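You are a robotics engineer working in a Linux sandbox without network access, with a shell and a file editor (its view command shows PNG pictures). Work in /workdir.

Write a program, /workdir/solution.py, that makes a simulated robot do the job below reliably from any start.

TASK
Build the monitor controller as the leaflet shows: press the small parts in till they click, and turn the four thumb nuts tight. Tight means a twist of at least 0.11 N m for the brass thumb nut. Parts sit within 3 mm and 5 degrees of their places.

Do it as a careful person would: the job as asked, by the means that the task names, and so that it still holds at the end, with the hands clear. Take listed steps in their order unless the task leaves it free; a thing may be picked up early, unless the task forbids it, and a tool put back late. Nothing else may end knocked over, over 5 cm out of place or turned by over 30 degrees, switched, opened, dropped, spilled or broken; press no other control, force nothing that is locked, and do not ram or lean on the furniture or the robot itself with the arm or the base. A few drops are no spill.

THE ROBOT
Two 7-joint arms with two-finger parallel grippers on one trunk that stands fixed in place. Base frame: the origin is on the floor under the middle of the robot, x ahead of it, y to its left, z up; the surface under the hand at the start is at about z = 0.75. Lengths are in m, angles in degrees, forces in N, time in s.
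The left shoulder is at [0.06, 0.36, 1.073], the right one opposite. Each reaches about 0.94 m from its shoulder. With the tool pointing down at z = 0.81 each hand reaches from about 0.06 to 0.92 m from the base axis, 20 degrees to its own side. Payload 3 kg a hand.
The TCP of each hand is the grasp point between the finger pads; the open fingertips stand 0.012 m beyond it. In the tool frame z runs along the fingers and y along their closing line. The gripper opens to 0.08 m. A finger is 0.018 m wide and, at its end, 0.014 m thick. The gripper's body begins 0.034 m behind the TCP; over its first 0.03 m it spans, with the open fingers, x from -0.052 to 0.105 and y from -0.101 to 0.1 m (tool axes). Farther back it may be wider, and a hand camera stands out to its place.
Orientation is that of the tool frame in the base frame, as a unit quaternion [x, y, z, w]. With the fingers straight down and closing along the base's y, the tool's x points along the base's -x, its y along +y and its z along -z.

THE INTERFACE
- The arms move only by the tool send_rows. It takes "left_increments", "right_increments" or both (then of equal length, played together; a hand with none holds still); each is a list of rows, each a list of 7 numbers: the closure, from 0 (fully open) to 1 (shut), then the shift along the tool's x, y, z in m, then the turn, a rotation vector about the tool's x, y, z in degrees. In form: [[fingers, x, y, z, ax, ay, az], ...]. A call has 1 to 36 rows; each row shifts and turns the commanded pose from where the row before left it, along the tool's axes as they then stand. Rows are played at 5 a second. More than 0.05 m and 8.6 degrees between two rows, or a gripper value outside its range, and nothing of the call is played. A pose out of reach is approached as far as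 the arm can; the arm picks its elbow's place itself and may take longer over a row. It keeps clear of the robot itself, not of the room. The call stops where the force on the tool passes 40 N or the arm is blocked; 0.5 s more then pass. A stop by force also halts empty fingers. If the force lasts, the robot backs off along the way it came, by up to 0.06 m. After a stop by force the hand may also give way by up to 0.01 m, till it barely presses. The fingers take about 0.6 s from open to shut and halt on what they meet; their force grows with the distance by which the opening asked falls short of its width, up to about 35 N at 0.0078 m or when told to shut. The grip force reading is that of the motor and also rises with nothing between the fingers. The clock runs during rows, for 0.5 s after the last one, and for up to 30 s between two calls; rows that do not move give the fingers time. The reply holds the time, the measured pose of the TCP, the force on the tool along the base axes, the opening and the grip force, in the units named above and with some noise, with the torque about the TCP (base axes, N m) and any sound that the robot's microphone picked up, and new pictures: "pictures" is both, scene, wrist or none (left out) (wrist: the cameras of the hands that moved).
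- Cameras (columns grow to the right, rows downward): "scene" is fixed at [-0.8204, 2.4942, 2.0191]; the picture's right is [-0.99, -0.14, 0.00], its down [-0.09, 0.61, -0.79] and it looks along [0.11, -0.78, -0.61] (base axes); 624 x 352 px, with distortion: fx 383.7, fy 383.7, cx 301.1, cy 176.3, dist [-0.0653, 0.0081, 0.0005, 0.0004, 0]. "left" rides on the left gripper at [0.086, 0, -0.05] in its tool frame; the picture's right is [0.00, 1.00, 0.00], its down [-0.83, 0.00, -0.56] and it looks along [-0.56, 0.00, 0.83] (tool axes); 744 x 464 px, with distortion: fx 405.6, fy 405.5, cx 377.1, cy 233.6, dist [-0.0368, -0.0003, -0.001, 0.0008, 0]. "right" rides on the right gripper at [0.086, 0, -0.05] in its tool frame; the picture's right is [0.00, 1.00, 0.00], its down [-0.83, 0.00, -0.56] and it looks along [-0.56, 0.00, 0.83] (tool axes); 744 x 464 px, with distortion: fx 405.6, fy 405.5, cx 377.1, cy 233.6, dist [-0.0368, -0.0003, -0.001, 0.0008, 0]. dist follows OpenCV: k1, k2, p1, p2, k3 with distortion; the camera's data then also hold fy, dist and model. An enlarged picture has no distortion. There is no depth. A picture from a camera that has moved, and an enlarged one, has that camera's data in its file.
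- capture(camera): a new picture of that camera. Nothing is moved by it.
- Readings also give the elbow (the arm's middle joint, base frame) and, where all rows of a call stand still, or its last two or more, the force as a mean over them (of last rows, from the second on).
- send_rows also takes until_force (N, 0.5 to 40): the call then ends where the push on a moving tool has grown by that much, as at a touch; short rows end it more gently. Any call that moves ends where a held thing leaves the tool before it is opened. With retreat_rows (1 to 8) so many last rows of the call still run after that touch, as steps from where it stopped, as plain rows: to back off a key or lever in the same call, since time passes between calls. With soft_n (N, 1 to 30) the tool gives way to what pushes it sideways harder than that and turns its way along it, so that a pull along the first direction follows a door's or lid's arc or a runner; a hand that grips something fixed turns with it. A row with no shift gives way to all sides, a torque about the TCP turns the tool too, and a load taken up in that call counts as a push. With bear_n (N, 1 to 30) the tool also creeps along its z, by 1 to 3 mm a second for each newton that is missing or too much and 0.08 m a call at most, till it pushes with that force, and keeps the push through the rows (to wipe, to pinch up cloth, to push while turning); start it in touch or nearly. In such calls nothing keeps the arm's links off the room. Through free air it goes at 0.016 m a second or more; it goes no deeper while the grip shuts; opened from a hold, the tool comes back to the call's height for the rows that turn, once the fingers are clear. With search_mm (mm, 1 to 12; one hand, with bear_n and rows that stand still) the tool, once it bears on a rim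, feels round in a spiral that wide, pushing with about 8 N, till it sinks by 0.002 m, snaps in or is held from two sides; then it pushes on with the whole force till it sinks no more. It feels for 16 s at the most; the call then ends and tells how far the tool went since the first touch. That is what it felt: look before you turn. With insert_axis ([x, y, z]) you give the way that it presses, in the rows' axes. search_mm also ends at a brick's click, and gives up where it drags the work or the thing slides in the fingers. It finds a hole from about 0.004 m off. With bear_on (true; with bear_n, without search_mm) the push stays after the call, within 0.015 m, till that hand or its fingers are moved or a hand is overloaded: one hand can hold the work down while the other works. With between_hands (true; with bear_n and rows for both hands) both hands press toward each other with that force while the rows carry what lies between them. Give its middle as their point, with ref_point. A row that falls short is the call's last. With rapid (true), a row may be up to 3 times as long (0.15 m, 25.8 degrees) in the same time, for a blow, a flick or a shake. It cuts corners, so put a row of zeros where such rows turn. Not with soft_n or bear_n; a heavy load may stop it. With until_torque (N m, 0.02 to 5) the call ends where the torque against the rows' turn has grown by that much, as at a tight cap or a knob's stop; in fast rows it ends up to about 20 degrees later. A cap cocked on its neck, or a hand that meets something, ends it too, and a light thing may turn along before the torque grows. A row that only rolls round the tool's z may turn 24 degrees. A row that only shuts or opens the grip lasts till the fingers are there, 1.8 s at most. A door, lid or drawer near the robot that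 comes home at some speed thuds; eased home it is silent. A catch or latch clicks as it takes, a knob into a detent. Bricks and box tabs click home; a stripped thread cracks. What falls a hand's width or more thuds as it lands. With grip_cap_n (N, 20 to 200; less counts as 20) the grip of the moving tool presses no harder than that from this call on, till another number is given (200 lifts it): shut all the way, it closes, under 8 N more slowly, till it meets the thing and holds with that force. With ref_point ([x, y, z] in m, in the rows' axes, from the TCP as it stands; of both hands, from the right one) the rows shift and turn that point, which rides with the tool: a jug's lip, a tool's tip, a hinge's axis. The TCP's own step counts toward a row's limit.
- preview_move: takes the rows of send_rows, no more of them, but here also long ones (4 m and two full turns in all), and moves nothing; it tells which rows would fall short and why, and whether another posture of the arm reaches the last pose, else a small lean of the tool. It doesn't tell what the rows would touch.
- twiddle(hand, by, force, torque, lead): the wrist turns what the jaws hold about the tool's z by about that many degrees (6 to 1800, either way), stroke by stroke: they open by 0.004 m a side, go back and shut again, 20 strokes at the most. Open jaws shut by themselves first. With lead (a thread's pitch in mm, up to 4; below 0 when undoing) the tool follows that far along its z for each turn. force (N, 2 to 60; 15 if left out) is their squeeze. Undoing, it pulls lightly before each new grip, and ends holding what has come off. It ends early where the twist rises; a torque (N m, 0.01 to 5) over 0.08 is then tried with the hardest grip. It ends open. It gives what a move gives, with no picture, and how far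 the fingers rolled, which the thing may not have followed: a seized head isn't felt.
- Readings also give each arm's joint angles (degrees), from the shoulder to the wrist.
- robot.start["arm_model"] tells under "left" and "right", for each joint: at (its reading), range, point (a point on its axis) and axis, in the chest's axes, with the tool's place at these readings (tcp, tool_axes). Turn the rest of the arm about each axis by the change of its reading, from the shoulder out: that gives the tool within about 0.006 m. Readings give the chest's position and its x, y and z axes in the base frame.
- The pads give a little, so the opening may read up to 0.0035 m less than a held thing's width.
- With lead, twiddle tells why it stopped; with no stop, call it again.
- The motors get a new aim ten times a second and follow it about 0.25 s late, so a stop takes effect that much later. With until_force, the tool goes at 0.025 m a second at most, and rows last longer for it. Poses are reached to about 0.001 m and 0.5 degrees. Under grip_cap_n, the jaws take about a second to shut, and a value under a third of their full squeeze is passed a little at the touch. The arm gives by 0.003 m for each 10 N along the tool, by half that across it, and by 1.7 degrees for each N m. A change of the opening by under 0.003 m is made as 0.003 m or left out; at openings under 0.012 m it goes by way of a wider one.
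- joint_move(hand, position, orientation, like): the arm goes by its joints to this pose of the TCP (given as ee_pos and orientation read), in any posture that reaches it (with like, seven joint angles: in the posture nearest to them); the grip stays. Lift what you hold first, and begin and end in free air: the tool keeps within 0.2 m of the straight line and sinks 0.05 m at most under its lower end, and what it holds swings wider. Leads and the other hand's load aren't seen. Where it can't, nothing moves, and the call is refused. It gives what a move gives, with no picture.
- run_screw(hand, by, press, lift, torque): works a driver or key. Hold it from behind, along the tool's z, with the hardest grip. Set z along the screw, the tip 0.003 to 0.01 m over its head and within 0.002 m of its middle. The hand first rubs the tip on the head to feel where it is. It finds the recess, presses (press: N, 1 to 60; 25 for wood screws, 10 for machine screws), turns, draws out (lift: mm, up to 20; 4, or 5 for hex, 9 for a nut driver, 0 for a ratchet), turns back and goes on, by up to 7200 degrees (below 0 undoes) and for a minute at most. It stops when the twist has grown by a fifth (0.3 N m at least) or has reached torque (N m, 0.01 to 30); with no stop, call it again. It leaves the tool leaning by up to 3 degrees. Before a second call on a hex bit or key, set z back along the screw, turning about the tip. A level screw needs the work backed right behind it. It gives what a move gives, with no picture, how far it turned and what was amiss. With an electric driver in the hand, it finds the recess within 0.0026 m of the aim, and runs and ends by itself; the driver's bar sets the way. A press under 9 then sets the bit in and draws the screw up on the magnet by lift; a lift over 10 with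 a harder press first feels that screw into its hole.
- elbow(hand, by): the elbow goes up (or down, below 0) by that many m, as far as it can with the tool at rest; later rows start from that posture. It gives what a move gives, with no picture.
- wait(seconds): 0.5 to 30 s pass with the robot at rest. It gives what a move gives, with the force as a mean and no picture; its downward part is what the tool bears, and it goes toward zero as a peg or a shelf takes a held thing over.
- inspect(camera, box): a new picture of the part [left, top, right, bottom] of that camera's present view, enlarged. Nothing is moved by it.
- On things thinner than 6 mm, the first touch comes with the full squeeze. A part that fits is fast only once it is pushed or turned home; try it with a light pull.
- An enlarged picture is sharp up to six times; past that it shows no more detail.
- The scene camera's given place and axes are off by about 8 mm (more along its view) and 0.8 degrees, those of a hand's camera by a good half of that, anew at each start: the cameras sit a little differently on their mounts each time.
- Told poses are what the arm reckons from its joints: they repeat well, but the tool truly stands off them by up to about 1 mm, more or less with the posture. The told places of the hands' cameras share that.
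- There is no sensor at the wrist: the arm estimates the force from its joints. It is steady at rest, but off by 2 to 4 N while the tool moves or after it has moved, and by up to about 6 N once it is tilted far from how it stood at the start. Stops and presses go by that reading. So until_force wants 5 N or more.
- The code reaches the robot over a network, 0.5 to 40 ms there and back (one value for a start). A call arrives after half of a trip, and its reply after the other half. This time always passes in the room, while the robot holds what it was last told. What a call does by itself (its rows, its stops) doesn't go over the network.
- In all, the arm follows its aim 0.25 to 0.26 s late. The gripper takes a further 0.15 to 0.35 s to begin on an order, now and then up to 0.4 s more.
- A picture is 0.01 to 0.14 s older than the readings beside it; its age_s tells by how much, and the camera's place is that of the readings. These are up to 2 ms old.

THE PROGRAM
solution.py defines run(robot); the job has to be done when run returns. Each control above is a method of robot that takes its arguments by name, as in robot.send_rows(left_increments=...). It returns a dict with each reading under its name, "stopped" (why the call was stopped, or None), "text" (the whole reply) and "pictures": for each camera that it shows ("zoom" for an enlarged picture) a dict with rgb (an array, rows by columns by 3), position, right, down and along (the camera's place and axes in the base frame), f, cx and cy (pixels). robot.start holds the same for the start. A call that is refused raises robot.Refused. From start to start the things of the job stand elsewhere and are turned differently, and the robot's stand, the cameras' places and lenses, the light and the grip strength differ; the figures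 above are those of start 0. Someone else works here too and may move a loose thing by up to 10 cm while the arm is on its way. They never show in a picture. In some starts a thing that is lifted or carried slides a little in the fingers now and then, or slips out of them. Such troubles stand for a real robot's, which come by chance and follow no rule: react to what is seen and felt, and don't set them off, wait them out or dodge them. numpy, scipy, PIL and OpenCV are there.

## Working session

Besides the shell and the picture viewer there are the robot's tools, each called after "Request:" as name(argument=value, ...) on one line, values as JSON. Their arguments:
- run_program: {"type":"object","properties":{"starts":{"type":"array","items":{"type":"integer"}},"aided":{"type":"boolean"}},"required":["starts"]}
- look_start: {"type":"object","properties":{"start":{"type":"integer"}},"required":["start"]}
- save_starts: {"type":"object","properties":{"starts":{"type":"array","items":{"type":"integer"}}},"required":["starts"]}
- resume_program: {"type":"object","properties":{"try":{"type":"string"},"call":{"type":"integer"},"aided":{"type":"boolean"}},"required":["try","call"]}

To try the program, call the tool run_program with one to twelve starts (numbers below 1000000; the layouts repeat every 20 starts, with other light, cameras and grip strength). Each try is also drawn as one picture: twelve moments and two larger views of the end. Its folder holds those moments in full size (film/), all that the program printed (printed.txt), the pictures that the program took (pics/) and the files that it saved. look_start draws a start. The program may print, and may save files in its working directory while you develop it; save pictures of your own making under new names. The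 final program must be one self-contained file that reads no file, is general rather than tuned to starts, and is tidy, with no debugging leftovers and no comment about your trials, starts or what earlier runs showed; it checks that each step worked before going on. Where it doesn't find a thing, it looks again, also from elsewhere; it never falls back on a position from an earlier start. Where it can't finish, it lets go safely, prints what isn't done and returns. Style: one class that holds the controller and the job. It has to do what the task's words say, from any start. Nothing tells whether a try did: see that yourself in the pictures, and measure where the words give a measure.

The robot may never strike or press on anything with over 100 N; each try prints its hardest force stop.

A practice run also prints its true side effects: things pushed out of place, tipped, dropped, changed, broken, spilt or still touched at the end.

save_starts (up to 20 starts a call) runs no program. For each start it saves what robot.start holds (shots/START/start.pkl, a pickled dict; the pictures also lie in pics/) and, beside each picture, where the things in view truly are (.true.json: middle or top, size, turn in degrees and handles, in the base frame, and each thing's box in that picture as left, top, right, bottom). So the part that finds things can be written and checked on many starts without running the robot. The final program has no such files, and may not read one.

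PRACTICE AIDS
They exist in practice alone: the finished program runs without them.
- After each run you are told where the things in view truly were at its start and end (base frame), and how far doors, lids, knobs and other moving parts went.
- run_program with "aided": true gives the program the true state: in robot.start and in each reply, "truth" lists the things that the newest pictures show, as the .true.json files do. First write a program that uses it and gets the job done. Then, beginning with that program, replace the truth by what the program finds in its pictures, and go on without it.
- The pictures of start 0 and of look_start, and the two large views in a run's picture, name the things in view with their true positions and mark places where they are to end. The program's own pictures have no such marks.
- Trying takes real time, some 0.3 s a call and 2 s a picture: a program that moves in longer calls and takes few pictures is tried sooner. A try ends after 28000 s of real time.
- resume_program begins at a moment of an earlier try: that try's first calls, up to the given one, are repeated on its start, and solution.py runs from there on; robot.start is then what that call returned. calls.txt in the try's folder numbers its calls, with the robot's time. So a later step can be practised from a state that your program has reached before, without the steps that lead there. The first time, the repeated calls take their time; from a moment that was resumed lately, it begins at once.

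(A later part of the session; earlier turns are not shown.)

```bash
cd /workdir && cat src/00_head.py src/15_parts.py src/30_hand.py
```

```text
"""Builds the monitor controller with two arms and their hand cameras.

Lengths are in mm, angles in degrees, forces in N. A pose is a 4 x 4 matrix, in the robot's
base frame unless its name says otherwise.
"""
from functools import cache
from itertools import combinations, permutations, product
from types import SimpleNamespace as Record

import cv2
import numpy as np
from scipy.spatial import KDTree
from scipy.spatial.transform import Rotation


def shift(x=0.0, y=0.0, z=0.0):
    pose = np.eye(4)
    pose[:3, 3] = x, y, z
    return pose


def turn(x=0.0, y=0.0, z=0.0):
    """The pose of a rotation vector."""
    pose = np.eye(4)
    pose[:3, :3] = cv2.Rodrigues(np.radians([x, y, z], dtype=float))[0]
    return pose


def inverse(pose):
    back = np.eye(4)
    back[:3, :3] = pose[:3, :3].T
    back[:3, 3] = -pose[:3, :3].T @ pose[:3, 3]
    return back


def apply(pose, points):
    return np.asarray(points, float) @ pose[:3, :3].T + pose[:3, 3]


def placed(pose, point):
    """The same orientation at another point."""
    return shift(*(np.asarray(point) - pose[:3, 3])) @ pose


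def rotation_vector(pose):
    return Rotation.from_matrix(pose[:3, :3]).as_rotvec(degrees=True)


def norm(vectors):
    return np.linalg.norm(vectors, axis=-1)


def unit(vectors):
    return vectors / (norm(vectors)[..., None] + 1e-12)


def heading(vector):
    return np.degrees(np.arctan2(vector[1], vector[0]))


def wrap(angle, period=360):
    return (angle + period / 2) % period - period / 2


def between(a, b):
    """The angle between two directions."""
    return np.degrees(np.arccos(np.clip(unit(np.asarray(a, float)) @ unit(np.asarray(b, float)), -1, 1)))


def swing(a, b):
    """The shortest turn that takes direction a to direction b."""
    return turn(*(unit(np.cross(a, b)) * between(a, b)))


UP = np.array([0.0, 0.0, 1.0])
DOWN = turn(y=180)
TABLE = 750.0
MAT = TABLE + 7.0
TIP = 11.7


# The kit. A part's z points up as it is built in; a small part's origin is the middle of its underside.

STUDS = list(product((-63, 63), (-22, 22)))
BOARD_TOP = 16.6
EITHER_WAY = [np.eye(4), turn(z=180)]
CUBE_WAYS = np.array([turn(*way) for way in Rotation.create_group("O").as_rotvec(degrees=True)])
ANY_WAY = [turn(z=angle) for angle in range(0, 360, 15)]


def module_shape(paint, width):
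    return shape(1, block(paint, (width - 0.2, 5.9), (5.7, 21.6)), block("brass", (width - 4.9, 2.4), (0, 5.7)),
                 block("black", (0.61 * width - 3, 0.2), (11.6, 17.8), (0, -3.1)))


def bore(diameter, z, at=(0, 0), paint="dark"):
    return rod(paint, diameter, (z, z + 0.03), at, sides=12)


FORMS = {
    "base": shape(
        3, block("white", (168.6, 83), (7.3, 7.8)), block("black", (130, 44), (0, 7.3)),
        *[rod("brass", 9, (7.8, 15), at, sides=6) for at in STUDS],
        *[rod("white", 4, (15, 54), at, sides=10) for at in STUDS]),
    "board": shape(
        2.5, block("green", (139.7, 57.7), (-1.6, 0)), block("white", (26.5, 26.5), (0, 5), (-12, 3)),
        block("black", (21.5, 21.5), (5, 5.03), (-12, 3), smooth=True),
        block("black", (15.9, 7.2), (0, 7), (-46, 4)), block("white", (21, 7.4), (0, 7), (20, 3)),
        block("orange", (19.4, 6.6), (0, 7), (54, 4)), block("green", (10.9, 8.9), (0, 7), (42.5, 20.5)),
        block("blue", (30.7, 10.7), (0, 12.4), (-26, -23.5)), block("white", (14.2, 10.5), (0, 6), (6, -23.5)),
        block("black", (8.6, 12.6), (0, 10.8), (34, -22.5)),
        *[bore(9.6, 0, at, "brass") for at in STUDS], *[bore(5.1, 0.03, at) for at in STUDS]),
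    "heat sink": shape(
        1.5, block("black", (21.8, 21.8), (0, 2.7), smooth=True),
        *[block(paint, (1.08, 21.8), z, ((k - 3.5) * 2.96, 0), smooth=True)
          for k in range(8) for paint, z in (("black", (2.7, 16.7)), ("light", (16.7, 16.73)))]),
    "red module": module_shape("red", 16),
    "blue module": module_shape("blue", 21),
    "fuse": shape(1, block("orange", (18.9, 4.9), (6.3, 16.7)), block("orange", (19.5, 5.8), (16.7, 18.7)),
                  *[block("white", (5.3, 1.2), (0, 6.3), (x, 0)) for x in (-4.6, 4.6)]),
    "jumper": shape(1, block("yellow", (10, 8.4), (5.7, 21.8), top_size=(11, 6.2)),
                    block("black", (6.9, 4.8), (0, 5.7))),
    "spacer": shape(2, rod("white", 12.1, (0.3, 27.7)), bore(5, 27.3), bore(5, 0.7), sheer=0.8),
    "cover": shape(2.5, block("dark", (146, 58), (0, 3), smooth=True),
                   *[bore(5.3, 1.5, at, "mat") for at in STUDS], sheer=2),
    "nut": shape(2, rod("brass", 18.5, (5.5, 11.3)), rod("brass", 9, (0.2, 5.5)), bore(4.6, 11.3), bore(4.4, 0.5),
                 sheer=0.8),
}
ROUND = ("spacer", "nut")
LARGE = ("base", "board", "cover")
TWINS = {
    "base": EITHER_WAY, "board": [np.eye(4)], "heat sink": EITHER_WAY, "red module": [np.eye(4)],
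    "blue module": [np.eye(4)], "fuse": EITHER_WAY, "jumper": EITHER_WAY, "nut": ANY_WAY,
    "spacer": ANY_WAY + [way @ shift(z=28) @ turn(x=180) for way in ANY_WAY],
    "cover": EITHER_WAY + [way @ shift(z=3) @ turn(x=180) for way in EITHER_WAY],
}
HEAT_SINK_HULL = shape(1.5, block("black", (21.8, 21.8), (0, 16.7), smooth=True))
MAT_FORM = shape(10, block("mat", (320, 640), (-7, 0)))
LEAFLET_FORM = shape(10, block("white", (3, 420), (0, 297), smooth=True))
LEAFLET_ON_MAT = shift(190, 0, -7) @ turn(y=27)
MAT_FITTINGS = [  # bars, holders and pins, in the frame of the mat
    shape(3, *[block("pink", (40, 8), (0, 8), at) for at in product((17.5, -86), (180, 250))]),
    shape(3, block("pink", (16, 30), (0, 8), (-21, -145)), block("pink", (20, 22), (0, 8), (-21, -210)),
          block("pink", (17, 26), (0, 8), (-96, -210)), block("pink", (17, 31), (0, 8), (-96, -275))),
    shape(2, *[rod("white", 3, (0, 8), (98.5, y), sides=6) for y in (144, 190, 236, 282)]),
    shape(2, *[rod("white", 3, (0, 5), (69, y), sides=6) for y in (-140, -188, -236, -284)]),
]
USUAL_UP = {"red module": (0, -1, 0), "blue module": (0, -1, 0), "fuse": (0, 1, 0), "jumper": (0, 1, 0)}


def stage(name, at, depth, clicks=False):
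    """A part's seat in the frame of the base, and how far above it the part meets its guide."""
    return Record(name=name, seat=shift(*at), depth=depth, clicks=clicks)


STAGES = [
    stage("board", (0, 0, BOARD_TOP), 39),
    stage("heat sink", (-12, 3, BOARD_TOP + 2), 3.7, clicks=True),
    stage("blue module", (20, 3, BOARD_TOP + 1.4), 5.6, clicks=True),
    stage("red module", (-46, 4, BOARD_TOP + 1.4), 5.6, clicks=True),
    stage("fuse", (54, 4, BOARD_TOP + 0.7), 6.3, clicks=True),
    stage("jumper", (42.5, 20.5, BOARD_TOP + 1.3), 5.7, clicks=True),
    *[stage("spacer", (*stud, BOARD_TOP), 37.4) for stud in STUDS],
    stage("cover", (0, 0, BOARD_TOP + 28), 9.4),
    *[stage("nut", (*stud, BOARD_TOP + 31), 6.4) for stud in STUDS],
]
TRIES = [(0, 0), (0, 0), (0.8, 0), (-0.8, 0), (0, 0.7), (0, -0.7), (1.6, 0), (-1.6, 0)]
PITCH = 0.7
TWIST = 0.16


# The hand: its shape, its reach and the ways in which it can hold each part.

def finger_solids(opening):
    return [piece for sign in (1, -1) for piece in (
        block("black", (18, 14), (-6, TIP), (0, sign * (opening / 2 + 7))),
        block("white", (22, 10), (-34, -6), (0, sign * (opening / 2 + 26)), (21, 8.5), (0, sign * (opening / 2 + 11.3))))]


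@cache
def finger_form(opening):
    return shape(8, *finger_solids(opening))


@cache
def hand_form(opening):
    return shape(5, *finger_solids(opening), block("white", (44, 204), (-100, -34)),
                 block("black", (26, 36), (-88, -52), (-39, 0)), block("black", (84, 28), (-88, -55), (64, 0)),
                 rod("white", 116, (-240, -100), sides=8))


def finger_edges(sign):
    """The two edges of a fully open finger that its camera sees best."""
    x, y = np.array([1, 0, 0]), np.array([0, sign, 0])
    pad = block("black", (2, 2), (0, 2), (0, sign * 45))
    pad.edges = [(8.75 * x + 49.45 * y - 5 * UP, 8.75 * x + 49.15 * y + 7 * UP, x, unit(y - x), False),
                 (7.4 * x + 42.55 * y + 11 * UP, 7.4 * x + 47.55 * y + 11 * UP, x, UP, False)]
    return pad


FINGER_EDGES = shape(0.5, finger_edges(1), finger_edges(-1), sheer=5)
PAD_POINTS = np.array([(sign * x, 0, z) for sign in (1, -1) for x in range(3, 9) for z in (*range(-5, 2), *range(6, 12))])


def shoulder(sign):
    return np.array([60, 360 * sign, 1073])


def roll(sign, tools):
    """About how far the last joint is from the middle of its range, and that middle as a heading."""
    out = tools[..., :3, 3] - shoulder(sign)
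    middle = np.degrees(np.arctan2(out[..., 1], out[..., 0])) - 45 * sign
    yaw = np.degrees(np.arctan2(-tools[..., 1, 0] - tools[..., 0, 1], tools[..., 1, 1] - tools[..., 0, 0]))
    return wrap(yaw - middle), middle


def posture(sign, tools):
    """With the elbow up: the wrist's distance from the shoulder, and its bend along and across the arm."""
    out, along = tools[..., :3, 3] - shoulder(sign), tools[..., :3, 2]
    wrist = out - 207 * along - 88 * unit(out - along * (out * along).sum(-1, keepdims=True))
    reach, level = norm(wrist), unit(wrist * [1, 1, 0])
    forearm = np.arcsin(wrist[..., 2] / reach) - np.arccos(np.minimum((reach + 47600 / reach) / 785.6, 1))
    bend = 78 + np.degrees(forearm - np.arctan2((along * level).sum(-1), -along[..., 2]))
    return reach, bend, np.degrees(np.arcsin((along * np.cross(UP, level)).sum(-1)))


def strain(sign, tools):
    """How awkward poses are for an arm; infinite where it may not reach them.

    A straight wrist can't lean sideways: the elbow would swing out instead.
    """
    along, rolled = tools[..., :3, 2], roll(sign, tools)[0]
    reach, bend, across = posture(sign, tools)
    rolled = np.maximum(abs(rolled), abs(rolled + 65 * np.arctan2(across, np.maximum(bend, 0) + 10)))
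    straight = np.minimum(abs(across), 36) - bend
    lean = np.degrees(np.arccos(np.clip(-along[..., 2], -1, 1)))
    apart = norm(tools[..., :2, 3] - 150 * along[..., :2] - parking(-sign)[:2, 3])
    cost = ((lean / 40) ** 2 + (rolled / 150) ** 2 + (rolled / 140) ** 8 + np.maximum(reach - 620, 0) ** 2 / 4000
            + np.maximum(straight + 5, 0) ** 2 / 150 + np.maximum(330 - apart, 0) / 60)
    return np.where((reach < 702) & (reach > 230) & (rolled < 158) & (straight < 15) & (bend < 140) & (lean < 95)
                    & (apart > 250), cost, np.inf)


def splayed(sign, tool, elbow):
    """Whether an elbow has drifted outward and can be raised again without straightening the wrist."""
    _, bend, across = posture(sign, tool)
    outward = unit(np.cross(UP, tool[:3, 3] - 207 * tool[:3, 2] - shoulder(sign))) * sign
    return (elbow - shoulder(sign)) @ outward > 35 and (abs(across) < 4 or bend > 20)


def crowding(room):
    """The cost of passing something with so little room."""
    return 0.35 * max(3 - room, 0) ** 2 if room > 0.3 else np.inf


def parking(sign):
    return shift(400, 340 * sign, 1050) @ DOWN


def path(sign, start, end, stride):
    """Poses along a straight line, turning the way that keeps the last joint within its range."""
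    ends = [np.r_[pose[:3, 3], rotation_vector(swing(-UP, pose[:3, 2]))[:2], sum(roll(sign, pose))]
            for pose in (start, end)]
    change = ends[1] - ends[0]
    count = int(max(norm(change[:3]) / stride, norm(change[3:]) / 7)) + 1
    return [shift(*at[:3]) @ turn(*at[3:5]) @ turn(z=at[5]) @ DOWN for at in np.linspace(*ends, count + 1)[1:]]


def hold(tips, yaws=(0,), offsets=(0,), leans=(0,), low=None, squeeze=200):
    """From above: heights of the fingertips, closing directions, offsets and leans. For handing the
    part over: the height up to which the fingers may cover it."""
    return Record(tips=tips, yaws=yaws, offsets=offsets, leans=leans, low=low, squeeze=squeeze)


HOLDS = {
    "base": hold([30], offsets=(-63, 63), squeeze=20),
    "board": hold([-4.5, -3.5, -2.6], (0, 180), (0, -8, 8, -18, 18, -30, 30), squeeze=20),
    "heat sink": hold([7.5, 11.5], (0, 90), leans=(0, -12, 12), low=6),
    "red module": hold([14.5], (0, 180), low=13),
    "blue module": hold([14.5], (0, 180), low=13),
    "fuse": hold([11.8], offsets=(0, -5.5, 5.5), low=10.3),
    "jumper": hold([17.5], low=14.5),
    "spacer": hold([16, 20], leans=(0, -15, 15, -30, 30), low=14, squeeze=25),
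    "cover": hold([-2.5, -0.2], offsets=(0, -8, 8), squeeze=20),
    "nut": hold([5.6], low=4.2, squeeze=20),
}


def make_grasp(name, pose, askew=0, cost=0):
    """A tool pose in the frame of a part, centred on what lies between the fingers.

    The hand comes askew by an angle, and the part lines up with it as the fingers shut.
    """
    form = HEAT_SINK_HULL if name == "heat sink" else FORMS[name]
    points = apply(inverse(pose), np.vstack([form.frame, form.skin.point]))
    held = points[(abs(points[:, 0]) < 9) & (points[:, 2] < TIP), 1]
    low, high = (held.min(), held.max()) if len(held) else (0, 0)
    touch = min((distance(form, inverse(pose), PAD_POINTS + [0, y, 0]) < 0).sum() for y in (low + 1, high - 1))
    pose = pose @ shift(y=(low + high) / 2)
    return Record(pose=pose, approach=pose @ shift(z=TIP - 4) @ turn(x=askew) @ shift(z=4 - TIP), width=high - low,
                  opening=round(max(high - low + 6 + abs(askew) / 6, 13)), touch=touch,
                  cost=cost + 40 / (touch + 4) + abs(askew) / 12)


@cache
def top_grasps(name):
    way = HOLDS[name]
    return [make_grasp(name, shift(z=tips) @ turn(z=yaw) @ DOWN @ turn(y=lean) @ shift(offset, 0, -TIP),
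                       cost=abs(lean) / 8 + abs(offset) / 30)
            for tips, yaw, offset, lean in product(way.tips, way.yaws, way.offsets, way.leans)]


@cache
def low_grasps(name):
    """Grasps from the side or from below that leave the top of a part free."""
    low = HOLDS[name].low
    if low is None:
        return []
    yaws = [0] if name in ROUND else range(0, 360, 90)
    poses = [shift(z=low - 9) @ turn(z=yaw) @ DOWN @ turn(y=-90) @ shift(z=depth - TIP)
             for yaw, depth in product(yaws, (3.5, 2, 0.5))]
    grasps = [make_grasp(name, pose) for pose in poses + [turn(z=yaw) @ shift(z=low - TIP) for yaw in (0, 90)]]
    return [grasp for grasp in grasps if grasp.touch > 3]


@cache
def any_grasps(name):
    """All grasps that are good enough to move a part to a better place."""
    if HOLDS[name].low is None:
        return top_grasps(name)
    ways = (DOWN, turn(x=90) @ DOWN, turn(z=90) @ DOWN)[:2 if name in ROUND else 3]
    poses = [shift(*FORMS[name].middle) @ way @ turn(y=lean) @ turn(z=flip) @ shift(offset, 0, depth - TIP)
             for way, lean, flip, offset, depth in product(
                 ways, range(0, 360, 15), (0, 180), (0, -5.5, 5.5, -10, 10, -13, 13), (3.5, 2, 0.5, -1.5, -4))]
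    poses = [pose for pose in poses if make_grasp(name, pose).touch > 7]
    return [make_grasp(name, pose, askew) for pose in poses for askew in (0, -12, 12)]
```

```bash
cd /workdir && sed -n 1,380p src/40_builder.py
```

```text
class Builder:
    """Drives the two arms, keeps track of where everything is, and builds the controller."""

    def __init__(self, robot):
        self.robot = robot
        self.hands = [Record(side=side, sign=sign, load=None, closure=0.0, lens=robot.start["pictures"][side])
                      for side, sign in (("left", 1), ("right", -1))]
        self.read(robot.start)
        for hand, other in zip(self.hands, self.hands[::-1]):
            eye = shift(*1000 * np.array(hand.lens["position"]))
            axes = np.transpose([hand.lens[axis] for axis in ("right", "down", "along")])
            eye[:3, :3] = Rotation.from_matrix(axes).as_matrix()
            hand.other, hand.aim, hand.mount = other, hand.tool, inverse(hand.tool) @ eye
        self.base = Record(name="base", form=FORMS["base"], pose=None, seat=np.eye(4))
        self.built, self.loose, self.fixtures = [self.base], [], []
        self.mat = self.leaflet = self.last_goal = None
        self.phantoms, self.setbacks, self.surveys, self.clicked = [], [], 0, False

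    # Motion

    def read(self, reply):
        for hand in self.hands:
            hand.tool = shift(*1000 * np.array(reply[hand.side + "_ee_pos"]))
            hand.tool[:3, :3] = Rotation.from_quat(reply[hand.side + "_orientation"]).as_matrix()
            hand.width = 1000 * reply[hand.side + "_width"]
            hand.elbow = 1000 * np.array(reply[hand.side + "_elbow"])
            if hand.load:
                hand.load.pose = hand.tool @ hand.hold
        if any(sound in str(reply.get("heard")) for sound in ("snap", "click")):
            self.clicked = True
        return reply

    def send(self, hand, poses, **options):
        """Plays poses as rows and keeps track of the commanded pose. Tells whether a touch ended them."""
        steps = [inverse(before) @ after for before, after in zip([hand.aim, *poses], poses)]
        rows = [[hand.closure, *(step[:3, 3] / 1000).tolist(), *rotation_vector(step).tolist()] for step in steps]
        stopped = self.read(self.robot.send_rows(**{hand.side + "_increments": rows}, **options))["stopped"]
        if not stopped:
            hand.aim = poses[-1]
        elif "on the row's line" in stopped:
            start, along = hand.aim[:3, 3], unit(poses[-1][:3, 3] - hand.aim[:3, 3])
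            hand.aim = placed(poses[-1], start + along * ((hand.tool[:3, 3] - start) @ along))
        else:
            hand.aim = hand.tool
        if stopped and not ("until_force" in options and "force" in stopped):
            raise RuntimeError(stopped)
        return bool(stopped)

    def move(self, hand, goal, stride=32, high=False):
        """Moves through free air; if high, then above all parts and with the elbow kept in."""
        poses = path(hand.sign, hand.aim, goal, stride)
        poses = [self.lifted(hand, pose) for pose in poses] if high else poses
        for chunk in np.array_split(poses, len(poses) // (6 if high else 30) + 1):
            self.send(hand, [*chunk, chunk[-1]])
            if high and splayed(hand.sign, hand.tool, hand.elbow):
                self.read(self.robot.elbow(hand=hand.side, by=0.3))
        for _ in range(2):
            error = inverse(hand.tool) @ hand.aim
            if norm(error[:3, 3]) < 2 and norm(rotation_vector(error)) < 1.2:
                return
            hand.aim = hand.tool
            self.send(hand, path(hand.sign, hand.aim, poses[-1], 10)[:35] + poses[-1:])
        hand.aim = hand.tool
        raise RuntimeError(f"the {hand.side} hand doesn't get to where it should")

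    def feel(self, hand, goal, force=8, stride=4):
        """Moves the measured pose to a goal, or till it touches. Tells whether it did touch."""
        goal = goal @ inverse(hand.tool) @ hand.aim
        poses = path(hand.sign, hand.aim, goal, max(stride, norm(goal[:3, 3] - hand.aim[:3, 3]) / 30))
        return self.send(hand, poses + poses[-1:], until_force=force)

    def push(self, hand, force, sway=0):
        """Pushes down from a touch, swaying at first. The arm gives outward under load, so it aims a little inward."""
        way = 0.2 * unit((shoulder(hand.sign) - hand.tool[:3, 3]) * [1, 1, 0]) - UP
        depths = np.r_[np.linspace(1, 9, 16 if sway else 5), np.arange(10.5, 26, 1.5)]
        radii, angles = sway * np.clip(2 - abs(depths - 6) / 2.5, 0, 1), np.arange(len(depths))
        self.send(hand, [shift(*depth * way) @ hand.aim @ shift(radius * np.cos(angle), 0.6 * radius * np.sin(angle))
                         for depth, radius, angle in zip(depths, radii, angles)], until_force=force)

    def lifted(self, hand, pose):
        """A pose moved, where need be, up above the studs and away from the leaflet."""
        points = apply(pose, hand_form(round(hand.width)).corners)
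        if hand.load:
            points = np.vstack([points, apply(pose @ hand.hold, hand.load.form.corners)])
        rise = max(MAT + 75 - points[:, 2].min(), 0)
        if self.leaflet is None:
            return shift(z=rise) @ pose
        facing = self.leaflet[:3, 0]
        depth = ((points + rise * UP - self.leaflet[:3, 3]) @ facing).max() + 15
        return shift(-max(depth, 0) / facing[0], 0, rise) @ pose

    def travel(self, hand, goal, opening=None, alone=True):
        """Goes up, across and down; the other hand gets out of the way first."""
        if alone:
            self.park(hand.other)
        if norm((self.lifted(hand, hand.aim) - hand.aim)[:3, 3]) > 2:
            self.move(hand, self.lifted(hand, hand.aim), 20)
        self.last_goal = hand, goal
        self.move(hand, goal, high=True)
        if opening and abs(hand.width - opening) > 1:
            self.open(hand, opening)
        if norm((hand.aim - goal)[:3, 3]) > 0.1:
            self.move(hand, goal, 12)

    def park(self, hand):
        if norm((hand.aim - parking(hand.sign))[:3, 3]) > 10:
            self.travel(hand, parking(hand.sign), alone=False)

    def open(self, hand, opening, **options):
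        hand.closure = float(np.clip(1 - opening / 80, 0, 1))
        self.send(hand, [hand.aim] * 2, **options)

    def shut(self, hand, name, grasp):
        self.open(hand, 0, grip_cap_n=HOLDS[name].squeeze)
        if not -3.6 < hand.width - grasp.width < 1.5:
            raise RuntimeError(f"the fingers shut to {hand.width:.1f} mm on the {name}")

    def release(self, hand, opening):
        self.loose.append(hand.load)
        hand.load = None
        self.open(hand, opening)

    # Looking

    def picture(self, hand, point=None, radius=0):
        """A view through a hand's camera, enlarged round a point if one is given."""
        size = np.array(hand.lens["rgb"].shape[1::-1])
        middle = half = size / 2
        if point is not None:
            x, y, z = apply(inverse(hand.tool @ hand.mount), point) * [hand.lens["f"], hand.lens["f"], 1]
            half = half * np.clip(hand.lens["f"] * radius / z / half[1], 0.17, 1)
            middle = np.clip([x / z + hand.lens["cx"], y / z + hand.lens["cy"]], half, size - half)
        box = np.r_[middle - half, middle + half].round().astype(int).tolist()
        picture = self.robot.inspect(camera=hand.side, box=box)["pictures"]["zoom"]
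        if self.mat is None:
            colours = picture["rgb"][::4, ::4].reshape(-1, 3).astype(float)
            bluish = np.vstack([colours[colours[:, 2] > 1.5 * colours[:, 0] + 5], MAT_COLOUR])
            hand.gain = MAT_COLOUR / np.maximum(np.median(bluish, axis=0), 10)
        view = make_view(picture, hand.tool, hand.mount, hand.gain, finger_form(round(hand.width)))
        view.carried = [(hand.load.form, hand.load.pose)] if hand.load else []
        return view

    def close_up(self, hand, thing):
        return self.picture(hand, apply(thing.pose, thing.form.middle), norm(thing.form.size) / 2 + 10)

    def obstacles(self, but=None):
        return self.fixtures + [(thing.form, thing.pose) for thing in self.built + self.loose if thing is not but]

    def screen(self, views, thing):
        """Notes in each view what hides some of a thing."""
        points = apply(thing.pose, thing.form.frame[::3])
        for view in views:
            others = self.obstacles(thing) + [other for other in view.carried if other[0] is not thing.form]
            view.screens = [other for other in others if hides(*other, view.eye[:3, 3], points).any()]
        return views

    def ground(self, point):
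        return MAT if (abs(apply(inverse(self.mat), point)[:2]) < MAT_FORM.size[:2] / 2).all() else TABLE

    def overlook(self, hand, x, y, z):
        """A wide view from a camera position."""
        tool = turn(y=12) @ DOWN
        self.travel(hand, placed(tool, [x, y, z] - (tool @ hand.mount)[:3, 3]), opening=80)
        return self.picture(hand)

    def orient(self):
        """Finds the mat, then learns from it where the cameras sit."""
        views = []
        for x, y in ((335, 200), (480, 330), (400, 60)):
            views += [self.overlook(hand, x, hand.sign * y, MAT + 410) for hand in self.hands]
            self.mat = find_mat(views)
            if self.mat is not None:
                break
        else:
            raise RuntimeError("the mat isn't to be seen")
        self.leaflet = self.mat @ LEAFLET_ON_MAT
        views = self.survey()
        for hand, own in zip(self.hands, (views[:4], views[4:])):
            hand.mount, self.mat = calibrate(own, hand.mount, self.mat)
            for view in own:
                view.eye = view.tool @ hand.mount
        self.mat = shift(*self.mat[:2, 3], MAT) @ turn(z=heading(self.mat[:3, 0]))
        self.leaflet = fit(views, LEAFLET_FORM, self.mat @ LEAFLET_ON_MAT, [5, 15, 0.3, 0.1, 0.5, 2], reach=16)
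        self.fixtures = [(MAT_FORM, shift(z=-1.5) @ self.mat), (LEAFLET_FORM, self.leaflet),
                         *[(form, self.mat) for form in MAT_FITTINGS]]
        self.take_stock(views)

    def survey(self):
        """Four wide views by each hand, from other places each time."""
        stray = np.random.default_rng(self.surveys).uniform(-1, 1, 3) * [40, 50, 20] * (self.surveys > 0)
        self.surveys += 1
        spots = {1: [(-210, 330, 330), (-60, 330, 300), (-60, 110, 300), (-210, 110, 330)],
                 -1: [(-210, -230, 330), (-60, -230, 300), (-60, -20, 300), (-210, -20, 330)]}
        return [self.overlook(hand, *(self.mat[:3, 3] + spot + stray)) for hand in self.hands for spot in spots[hand.sign]]

    def take_stock(self, views):
        """Finds the work and all loose parts in the views of a survey."""
        host = self.host("board")
        wanted = [stage.name for stage in STAGES[len(self.built) - 1:]]
        margin = np.array([50, 40, 0]) * min(self.surveys - 1, 3)
        seen = sightings(views, {host.name, *wanted}, self.mat[:3, 3] + [-195, -420, -1] - margin,
                         self.mat[:3, 3] + [186, 450, 37 + 20 * (len(self.built) > 1)] + margin * [0, 1, 0])
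        found = self.candidates(views, host.name, seen[host.name], [host] * (host.pose is not None), host.seat[2, 3])
        score, pose = best_of(found + [(0, None)])
        if score < 0.3:
            raise RuntimeError(f"the {host.name} isn't to be seen")
        self.place_work(pose @ inverse(host.seat))
        known, self.loose = self.loose, []
        for names in (set(wanted) & set(LARGE), set(wanted) - set(LARGE)):
            found = [(score, name, pose) for name in sorted(names) for score, pose in self.candidates(
                views, name, seen[name], [thing for thing in known if thing.name == name], 8 * (name == "cover"))]
            for score, name, pose in sorted(found, key=lambda one: -one[0]):
                points = apply(pose, FORMS[name].skin.point)
                inside = np.any([distance(*other, points) < -1 for other in self.obstacles()], axis=0)
                twice = any(norm(apply(thing.pose, thing.form.middle) - points.mean(0)) < 8 for thing in self.loose)
                missing = wanted.count(name) > sum(thing.name == name for thing in self.loose)
                if score > 0.3 and missing and inside.mean() < 0.1 and not twice:
                    self.loose.append(Record(name=name, form=FORMS[name], pose=pose))

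    def candidates(self, views, name, seen, known, height):
        """Ratings and poses for a kind of part, where it was known to be and where its paint was seen."""
        found = []
        for thing in known:
            near = best_views(views, apply(thing.pose, thing.form.middle))
            found += [polish(near, name, thing.pose, [1, 1, 1, 2, 2, 2], restarts=0)] if near else []
        for point in seen[:{"spacer": 30, "nut": 8, "cover": 5}.get(name, 3) + self.surveys - 1, :3]:
            point = np.r_[point[:2], MAT + height + 7] if name in LARGE else point
            near = best_views(views, point)
            found += [search(near, name, point, 45 if name in LARGE else 4, self.ground(point) + height)] if near else []
        return [(score - 0.15 * sum(name == other and norm((pose - there)[:3, 3]) < 25 for other, there in self.phantoms),
                 pose) for score, pose in found]

    def host(self, name):
        """The built part of this name, or else the base."""
        return next((thing for thing in self.built if thing.name == name), self.base)

    def place_work(self, base_pose):
        for thing in self.built:
            thing.pose = base_pose @ thing.seat

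    def views_of(self, thing):
        """Two close-ups of a thing from different sides."""
        middle, points = apply(thing.pose, thing.form.middle), apply(thing.pose, thing.form.skin.point[::8])
        blockers, options = [other for other in self.obstacles(thing) if other[0] is not FORMS["cover"]], []
        for hand, yaw, lean in product(self.hands, range(-180, 180, 30), (-15, 0, 12)):
            tool = turn(z=yaw) @ turn(y=lean) @ DOWN
            eye = tool @ hand.mount
            tool = self.lifted(hand, placed(tool, middle - eye[:3, 2] * (240 if thing.name in LARGE else 190) - eye[:3, 3]))
            eye = apply(tool, hand.mount[:3, 3])
            cost = strain(hand.sign, tool) + self.setback(hand, tool) + between(middle - eye, (tool @ hand.mount)[:3, 2]) / 10
            if cost < 9:
                cost += 4 * np.any([hides(*other, eye, points) for other in blockers], axis=0).mean()
                options.append(Record(cost=cost + abs(yaw) / 120, hand=hand, tool=tool, ray=middle - eye))
        pairs = [pair for pair in combinations(options, 2)
                 if pair[0].hand is pair[1].hand and between(pair[0].ray, pair[1].ray) > 27]
        if not pairs:
            raise RuntimeError(f"the {thing.name} is out of reach")
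        views = []
        for option in min(pairs, key=lambda pair: pair[0].cost + pair[1].cost):
            self.travel(option.hand, option.tool, opening=80)
            views.append(self.close_up(option.hand, thing))
        return self.screen(views, thing)

    def study(self, thing):
        """Measures the pose of a loose part from close by. Tells which hand looked."""
        name, views = thing.name, self.views_of(thing)
        middle = apply(thing.pose, thing.form.middle)
        ground, top = self.ground(middle), apply(thing.pose, thing.form.corners)[:, 2].max()
        found = [polish(views, name, thing.pose, [3, 3, 2, 5, 5, 8], restarts=0)]
        if name not in LARGE:
            found.append(search(views, name, np.r_[middle[:2], top - 2], 4, ground))
        score, pose = polish(views, name, best_of(found)[1], [0.8, 0.8, 0.8, *[90 / norm(thing.form.size)] * 3])
        if score < 0.36:
            self.phantoms.append((name, thing.pose))
            raise RuntimeError(f"the {name} isn't where it was seen")
        if name in ROUND:
            pose = pose @ turn(z=heading(pose[2, :2]) - 90)
        lowest = min(apply(pose, thing.form.frame), key=lambda point: point[2])
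        afloat = lowest[2] - ground
        thing.pose = shift(z=-afloat) @ pose if afloat < 1.8 and self.ground(lowest) == ground else pose
        return self.last_goal[0]

    def sight_work(self, views, name, reach=4, rise=0.05):
        """Brings the pose of the work up to date by its base or its board."""
        host = self.host(name)
        spread = [reach, reach, rise, rise / 2, rise / 2, reach]
        score, pose = polish(self.screen(views, host), host.name, host.pose, spread, restarts=0)
        if score < 0.45:
            score, pose = polish(views, host.name, host.pose, np.multiply(spread, [3, 3, 1, 1, 1, 2]))
        if score < 0.3:
            raise RuntimeError(f"the {host.name} has moved")
        self.place_work(pose @ inverse(host.seat))

    def sight_load(self, hand, sink=0.5):
        """Measures how a part sits in the fingers, where it may have sunk by so much. Gives the view."""
        load = hand.load
        if hand.width < hand.held_width - 2.5:
            raise RuntimeError(f"the {load.name} has slipped from the fingers")
        views = self.screen([self.close_up(hand, load)], load)
        spread = [1, 0.3, sink, 0.5, 0.7, 0.5] if load.name in LARGE else [0.7, 0.3, sink, 0.7, 2, 0.7]
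        score, pose = polish(views, load.name, load.pose, spread, hand.tool, restarts=4)
        if score < max(0.35, hand.fit - 0.1):
            wider = polish(views, load.name, load.pose, [3, 0.5, 6 * sink, 1, 8, 1], hand.tool, restarts=24)
            score, pose = best_of([(score, pose), (wider[0] - 0.03, wider[1])])
        load.pose, hand.hold, hand.fit = pose, inverse(hand.tool) @ pose, score
        if score < 0.25:
            raise RuntimeError(f"the {load.name} doesn't sit well in the fingers")
        return views[0]

    # Planning

    def setback(self, hand, tool):
        """A cost for poses near those at which something went wrong."""
        return sum(1.5 for failed, there in self.setbacks if failed is hand and norm((tool - there)[:3, 3]) < 60
                   and norm((tool - there)[:3, :3].ravel()) < 0.5)

    def room(self, tool, grasp, obstacles):
        """The least room that the hand has on its way into a grasp."""
        least = 8
        for opening, back in ((grasp.opening, 0), (round(grasp.width), 0), (grasp.opening, 12), (grasp.opening, 28)):
            form, pose = hand_form(opening), tool @ shift(z=-back)
            least = min(least, apply(pose, form.corners)[:, 2].min() - TABLE + 1.5)
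            for other in obstacles:
                if least > 0.3 and norm(apply(other[1], other[0].middle) - tool[:3, 3]) < norm(other[0].size) / 2 + 150:
                    least = min(least, gap(form, pose, *other))
        return least

    def easiest(self, options, obstacles, onward=None):
        """The best of some (hand, grasp, tool poses) by strain, room and the cost of going on from it."""
        ranked = [(cost + grasp.cost, hand, grasp, tool) for hand, grasp, tools in options
                  for cost, tool in zip(strain(hand.sign, tools), tools) if cost < np.inf]
        best, onward_costs = Record(cost=np.inf), {}
        for cost, hand, grasp, tool in sorted(ranked, key=lambda one: one[0]):
            key = hand.side, id(grasp)
            if cost + onward_costs.get(key, 0) < best.cost:
                cost += crowding(self.room(tool, grasp, obstacles)) + self.setback(hand, tool)
                if onward and cost < best.cost and key not in onward_costs:
                    onward_costs[key] = onward(hand, grasp).cost
                if cost + onward_costs.get(key, 0) < best.cost:
                    best = Record(cost=cost + onward_costs.get(key, 0), hand=hand, grasp=grasp, tool=tool)
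        return best

    def plan_put(self, hand, grasp, stage):
        twins = np.array(TWINS["base" if stage.name == "board" else stage.name])
        twins = twins[-twins[:, 2, :3] @ grasp.pose[:3, 2] > 0.8]
        return self.easiest([(hand, grasp, self.base.pose @ shift(z=2) @ stage.seat @ twins @ grasp.pose)],
                            self.obstacles(hand.load))

    def plan_handover(self, giver, given, stage):
        """The pose of a part at which the other hand takes it from above, and that hand's grasp."""
        taker, spot, best = giver.other, self.free_spots()[0] + 130 * UP, Record(cost=np.inf)
        meetings = np.array([shift(*spot) @ turn(y=inward) @ turn(x=-taker.sign * lean) @ turn(z=spin)
                             for inward, lean, spin in product((0, 15, 30), (30, 45, 60, 75, 90), range(0, 360, 15))])
        for grasp in top_grasps(stage.name):
            onward = self.plan_put(taker, grasp, stage).cost
            for twin in TWINS[stage.name] if onward < best.cost else []:
                costs = strain(giver.sign, meetings @ given.pose) + strain(taker.sign, meetings @ twin @ grasp.pose)
                if onward + costs.min() < best.cost:
                    room = gap(hand_form(round(given.width)), given.pose, hand_form(grasp.opening), twin @ grasp.pose)
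                    cost = onward + costs.min() + crowding(room + 0.5)
                    if cost < best.cost:
                        best = Record(cost=cost, meeting=meetings[costs.argmin()], twin=twin, grasp=grasp)
        return best

    def plan_pick(self, thing, grasps, onward=None):
        poses = thing.pose @ np.array(TWINS[thing.name])
        return self.easiest([(hand, grasp, poses @ grasp.approach) for hand in self.hands for grasp in grasps],
                            self.obstacles(thing), onward)

    def plan_fetch(self, thing, stage):
        """A pick from which a part gets to its seat: straight, or else by way of the other hand."""
        plan = self.plan_pick(thing, top_grasps(thing.name), lambda hand, grasp: self.plan_put(hand, grasp, stage))
        plan.straight = True
        if plan.cost == np.inf:
            plan = self.plan_pick(thing, low_grasps(thing.name), lambda hand, grasp: self.plan_handover(hand, grasp, stage))
            plan.straight = False
        return plan

    def free_spots(self):
        """Points on the mat with room round them, the handiest first."""
```

```bash
cd /workdir && sed -n 380,800p src/40_builder.py
```

```text
        """Points on the mat with room round them, the handiest first."""
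        spots = apply(self.mat, [(x, y, 0) for x in range(-130, 81, 15) for y in range(-270, 271, 15)])
        taken = np.vstack([apply(pose, form.frame[::4]) for form, pose in self.obstacles() if form is not MAT_FORM])
        room = KDTree(taken[:, :2]).query(spots[:, :2])[0]
        room[distance(self.base.form, self.base.pose, spots + 7.5 * UP) < 5] = 0
        return spots[np.argsort(norm(spots[:, :2] - [520, 0]) / 100 - np.minimum(room, 60) / 12)]

    def plan_set_down(self, hand, stage):
        """A tool pose that lays the held part level on a free spot, best one from which it can be fetched."""
        load, grasp = hand.load, Record(**{**vars(hand.grasp), "pose": inverse(hand.hold)})
        ways = (attitudes(load.name, True)[:, None] @ np.array(TWINS[load.name])).reshape(-1, 4, 4)
        plans = []
        for spot in self.free_spots()[:60:3]:
            poses = grounded(load.form, shift(*spot) @ ways, MAT + 0.5)
            for pose in poses[np.argsort(strain(hand.sign, poses @ grasp.pose))[:8]]:
                plan = self.easiest([(hand, grasp, (pose @ grasp.pose)[None])], self.obstacles())
                if plan.cost < np.inf and all(gap(load.form, pose, *other) > 4 for other in self.obstacles()[1:]):
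                    plans.append(plan)
                    if self.plan_fetch(Record(name=load.name, form=load.form, pose=pose), stage).cost < np.inf:
                        return plan.tool
            if len(plans) > 24:
                break
        if not plans:
            raise RuntimeError(f"there is no place to put the {load.name} down")
        return plans[0].tool

    # Handling

    def take(self, thing, plan):
        """Shuts a hand on a thing, after a last look at it."""
        hand, grasp, way = plan.hand, plan.grasp, inverse(thing.pose) @ plan.tool
        self.travel(hand, plan.tool @ shift(z=-28), grasp.opening)
        views = self.screen([self.close_up(hand, thing)], thing)
        score, thing.pose = polish(views, thing.name, thing.pose, [1, 1, 0.3, 0.5, 0.5, 1], restarts=0)
        if score < 0.25:
            raise RuntimeError(f"the {thing.name} has moved")
        goal = thing.pose @ way
        self.feel(hand, goal @ shift(z=-9), stride=6)
        self.feel(hand, goal, stride=3)
        miss = apply(inverse(goal), hand.tool[:3, 3])
        if norm(miss) > 2.5:
            raise RuntimeError(f"the fingers meet something on their way to the {thing.name}")
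        self.shut(hand, thing.name, grasp)
        return shift(-miss[0], 0, -miss[2]) @ inverse(grasp.pose)

    def carry(self, hand, thing, hold, grasp):
        hand.load, hand.hold, hand.grasp, hand.held_width, hand.fit = thing, hold, grasp, hand.width, 0
        self.loose = [other for other in self.loose if other is not thing]

    def pick(self, thing, plan):
        hand = plan.hand
        self.carry(hand, thing, self.take(thing, plan), plan.grasp)
        self.move(hand, shift(z=25) @ hand.aim, 8)
        self.sight_load(hand)
        return hand

    def set_down(self, hand, stage):
        goal = self.plan_set_down(hand, stage)
        self.travel(hand, shift(z=22) @ goal)
        self.feel(hand, shift(z=-2) @ goal, force=6, stride=3)
        self.release(hand, hand.grasp.opening + 2)
        self.move(hand, hand.aim @ shift(z=-28), 10)

    def hand_over(self, giver, stage):
        taker, load = giver.other, giver.load
        plan = self.plan_handover(giver, Record(pose=inverse(giver.hold), width=giver.width), stage)
        if plan.cost == np.inf:
            raise RuntimeError(f"the other hand can't get at the {load.name}")
        self.travel(giver, plan.meeting @ inverse(giver.hold))
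        self.sight_load(giver)
        way = plan.twin @ plan.grasp.pose
        self.travel(taker, load.pose @ way @ shift(z=-110), plan.grasp.opening, alone=False)
        views = []
        for offset in (shift(50, 0, -70), shift(z=-18)):
            self.move(taker, load.pose @ way @ offset, 16)
            views.append(self.close_up(taker, load))
            views[-1].screens = [(hand_form(round(giver.width)), giver.tool)]
        score, pose = polish(views, load.name, load.pose, [1.5, 1.5, 1.5, 1.5, 1.5, 1.5], restarts=4)
        if score < 0.25:
            raise RuntimeError(f"the {load.name} isn't seen in the other hand")
        goal = pose @ way
        self.feel(taker, goal @ shift(z=-8))
        self.feel(taker, goal, stride=2.5)
        miss = apply(inverse(goal), taker.tool[:3, 3])
        if norm(miss) > 2:
            raise RuntimeError(f"the fingers meet something on their way to the {load.name}")
        self.shut(taker, load.name, plan.grasp)
        self.carry(taker, load, shift(-miss[0], 0, -miss[2]) @ inverse(plan.grasp.pose), plan.grasp)
        giver.load = None
        self.withdraw(giver)
        return taker

    def withdraw(self, hand):
        """Opens an empty hand and backs it away, also from the other hand."""
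        self.open(hand, max(hand.width + 10, 14))
        self.move(hand, hand.aim @ shift(8, 0, -15), 6)
        self.move(hand, hand.aim @ shift(25, 0, -80), 25)

    def fetch(self, thing, stage):
        """Gets a part into a hand that can put it in. It is moved to a better place first if need be."""
        for _ in range(3):
            plan = self.plan_fetch(thing, stage)
            if plan.cost < np.inf:
                hand = self.pick(thing, plan)
                return hand if plan.straight else self.hand_over(hand, stage)
            plan = self.plan_pick(thing, any_grasps(thing.name))
            if plan.cost == np.inf:
                break
            self.set_down(self.pick(thing, plan), stage)
            self.study(thing)
        raise RuntimeError(f"there is no way to grasp the {thing.name}")

    def height(self, thing, stage):
        """How far a part is above its seat."""
        return (apply(inverse(self.base.pose) @ thing.pose, thing.form.middle) - apply(stage.seat, thing.form.middle))[2]

    def insert(self, hand, stage):
        """Lowers the held part into its seat by sight and touch, and lets it go.

        If it lands on the rim instead, that touch gives the depth which a single picture lacks.
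        """
        load, host = hand.load, "board" if stage.clicks else "base"
        plan = self.plan_put(hand, Record(**{**vars(hand.grasp), "pose": inverse(hand.hold)}), stage)
        if plan.cost == np.inf:
            raise RuntimeError(f"the {load.name} can't be put in as it is held")
        seat = shift(z=-2) @ inverse(self.base.pose) @ plan.tool @ hand.hold
        if stage.name == "board":
            self.base.pose, seat = self.base.pose @ seat @ inverse(stage.seat), stage.seat

        def above(height, x=0, y=0):
            return self.base.pose @ shift(z=height) @ seat @ inverse(hand.hold) @ shift(x, y)

        sides = [self.lifted(hand, above(stage.depth + 35, 0, y)) for y in (-65, 65)]
        self.travel(hand, min(sides, key=lambda pose: strain(hand.sign, pose)))
        self.sight_load(hand)
        views = [self.picture(hand)]
        self.sight_work(views, host)
        self.travel(hand, above(stage.depth + 10))
        self.sight_work([*views, self.sight_load(hand), self.picture(hand)], host, reach=1)
        self.clicked = False
        for x, y in TRIES:
            self.feel(hand, above(stage.depth + 3, x, y))
            self.feel(hand, above(-2, x, y), force=7, stride=2.5)
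            touched = self.height(load, stage)
            if stage.name != "nut" and (stage.clicks or 2 < touched < stage.depth - 2.5):
                for sway in (0, 3.5, 5):
                    self.push(hand, 32 if stage.clicks else 12, sway)
                    if self.clicked or self.height(load, stage) < 2:
                        break
            height = self.height(load, stage)
            if self.clicked or height < max(touched - 1.5, stage.depth - (1.3 if stage.name == "nut" else 2.5)):
                return self.release(hand, hand.grasp.opening)
            hand.hold = inverse(hand.tool) @ shift(z=stage.depth - height) @ load.pose
            self.move(hand, shift(z=8) @ hand.aim, 4)
            self.sight_work([self.sight_load(hand, sink=0.05), self.picture(hand)], host, reach=1)
        raise RuntimeError(f"the {load.name} doesn't go in")

    def press(self, thing, stage):
        """Presses a part home with shut fingertips, till it clicks."""
        tips = Record(width=0, opening=0, cost=0)
        top = self.base.pose @ stage.seat @ shift(z=2 * thing.form.middle[2] + 1.5 + TIP)
        plan = self.easiest([(hand, tips, top @ np.array(ANY_WAY[::6]) @ DOWN) for hand in self.hands],
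                            self.obstacles(thing))
        if plan.cost == np.inf:
            raise RuntimeError(f"no hand can press the {thing.name}")
        hand = plan.hand
        self.travel(hand, plan.tool @ shift(z=-14), opening=0.1)
        for force, sway in ((30, 0), (35, 3)):
            if not self.clicked:
                self.feel(hand, plan.tool @ shift(z=4), force=6, stride=2.5)
                self.push(hand, force, sway)
                self.move(hand, plan.tool @ shift(z=-14), 8)
        return hand

    def tighten(self, hand, nut, stage):
        """Runs a nut down its stud till the twist is well over what is asked for.

        The hand drifts as it twiddles and takes the work along, so it returns to its place between the turns.
        """
        start, height = hand.aim, self.height(nut, stage)
        for turns in range(2, 20, 2):
            reply = self.read(self.robot.twiddle(hand=hand.side, by=720, force=15, torque=TWIST, lead=PITCH))
            hand.aim, hand.closure = hand.tool, 1 - hand.width / 80
            if "twist" in str(reply["stopped"]):
                self.place_work(shift(*(hand.tool - start)[:2, 3]) @ self.base.pose)
                return
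            self.move(hand, shift(z=-min(turns * PITCH, height)) @ start, 3)
        raise RuntimeError("the nut doesn't get tight")

    def confirm(self, hand, thing, stage):
        """Checks that a part has clicked or is seen in its seat; from then on it belongs to the work."""
        if not (stage.clicks and self.clicked):
            self.travel(hand, self.lifted(hand, hand.aim), opening=50)
            self.sight_work([self.picture(hand)], "board" if stage.clicks else "base")
            thing.pose = self.base.pose @ stage.seat
            views = self.screen([self.close_up(hand, thing)], thing)
            score, pose = polish(views, thing.name, thing.pose, [0.3, 0.3, 3, 1, 1, 1], restarts=6)
            if score < 0.3 or mismatch(thing.name, pose[None], thing.pose) > (0.6 if stage.clicks else 2):
                raise RuntimeError(f"the {thing.name} isn't home")
        self.loose = [other for other in self.loose if other is not thing]
        thing.seat, thing.pose = stage.seat, self.base.pose @ stage.seat
        self.built.append(thing)

    # The job

    def clear_base(self):
        """Slides the base a little if a stud is out of reach or too near the leaflet."""
        self.sight_work(self.views_of(self.base), "base", rise=0.5)

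        def trouble(slide):
            tools = shift(*slide) @ self.base.pose @ np.array([shift(*stud, 65) for stud in STUDS]) @ DOWN
            reach = np.min([posture(hand.sign, tools)[0] for hand in self.hands], axis=0).max()
            depth = ((tools[:, :3, 3] + 34 * UP - self.leaflet[:3, 3]) @ self.leaflet[:3, 0]).max() + 95
            return max(reach - 680, depth + 15, 0) + norm(slide) / 20

        slide = min((apply(turn(z=angle), [length, 0, 0]) for angle in range(120, 241, 15) for length in (0, 15, 25, 35, 42)),
                    key=trouble)
        if norm(slide):
            plan = self.plan_pick(self.base, top_grasps("base"))
            if plan.cost == np.inf:
                return
            self.take(self.base, plan)
            self.feel(plan.hand, shift(*slide) @ plan.hand.tool, force=20)
            self.place_work(shift(*slide) @ self.base.pose)
            self.open(plan.hand, plan.grasp.opening + 4)
            self.move(plan.hand, shift(z=35) @ plan.hand.aim, 12)
            self.take_stock(self.survey())

    def install(self, stage):
        """Brings a part into its seat, unless it is there already, and makes it fast."""
        if stage.name == "board":
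            self.clear_base()
        seat = self.base.pose @ stage.seat
        things = [thing for thing in self.loose if thing.name == stage.name]
        if not things:
            raise RuntimeError(f"no {stage.name} is to be seen")
        thing = min(things, key=lambda thing: norm((thing.pose - seat)[:3, 3]))
        hand = self.study(thing)
        height, self.clicked = self.height(thing, stage), False
        if (height > (stage.depth - 0.6 if stage.depth < 8 else 2)
                or mismatch(thing.name, thing.pose[None], shift(z=height) @ seat) > 2.5):
            hand = self.fetch(thing, stage)
            self.insert(hand, stage)
        elif stage.name == "nut":
            plan = self.plan_pick(thing, top_grasps("nut"))
            if plan.cost == np.inf:
                raise RuntimeError("no hand can turn the nut")
            self.take(thing, plan)
            hand = plan.hand
        if stage.name == "nut":
            self.tighten(hand, thing, stage)
        self.move(hand, shift(z=30) @ hand.aim, 8)
        if stage.clicks and not self.clicked:
            hand = self.press(thing, stage)
        self.confirm(hand, thing, stage)

    def recover(self, stage):
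        """Gets the hands free and clear after a mishap, and takes stock anew."""
        self.setbacks.append(self.last_goal)
        for hand in self.hands:
            if hand.load and hand.width < hand.held_width - 2.5:
                hand.load = None
            if not hand.load and norm((hand.aim - parking(hand.sign))[:3, 3]) > 10:
                self.withdraw(hand)
                self.park(hand)
        for hand in self.hands:
            if hand.load:
                self.set_down(hand, stage)
        self.take_stock(self.survey())

    def build(self):
        self.orient()
        for stage in STAGES[len(self.built) - 1:]:
            for attempt in range(8):
                try:
                    if attempt:
                        self.recover(stage)
                    self.install(stage)
                    break
                except (RuntimeError, self.robot.Refused) as mishap:
                    print(f"Trouble with the {stage.name}: {mishap}")
            else:
                break
        for hand in self.hands:
            self.park(hand)


def run(robot):
    Builder(robot).build()
```

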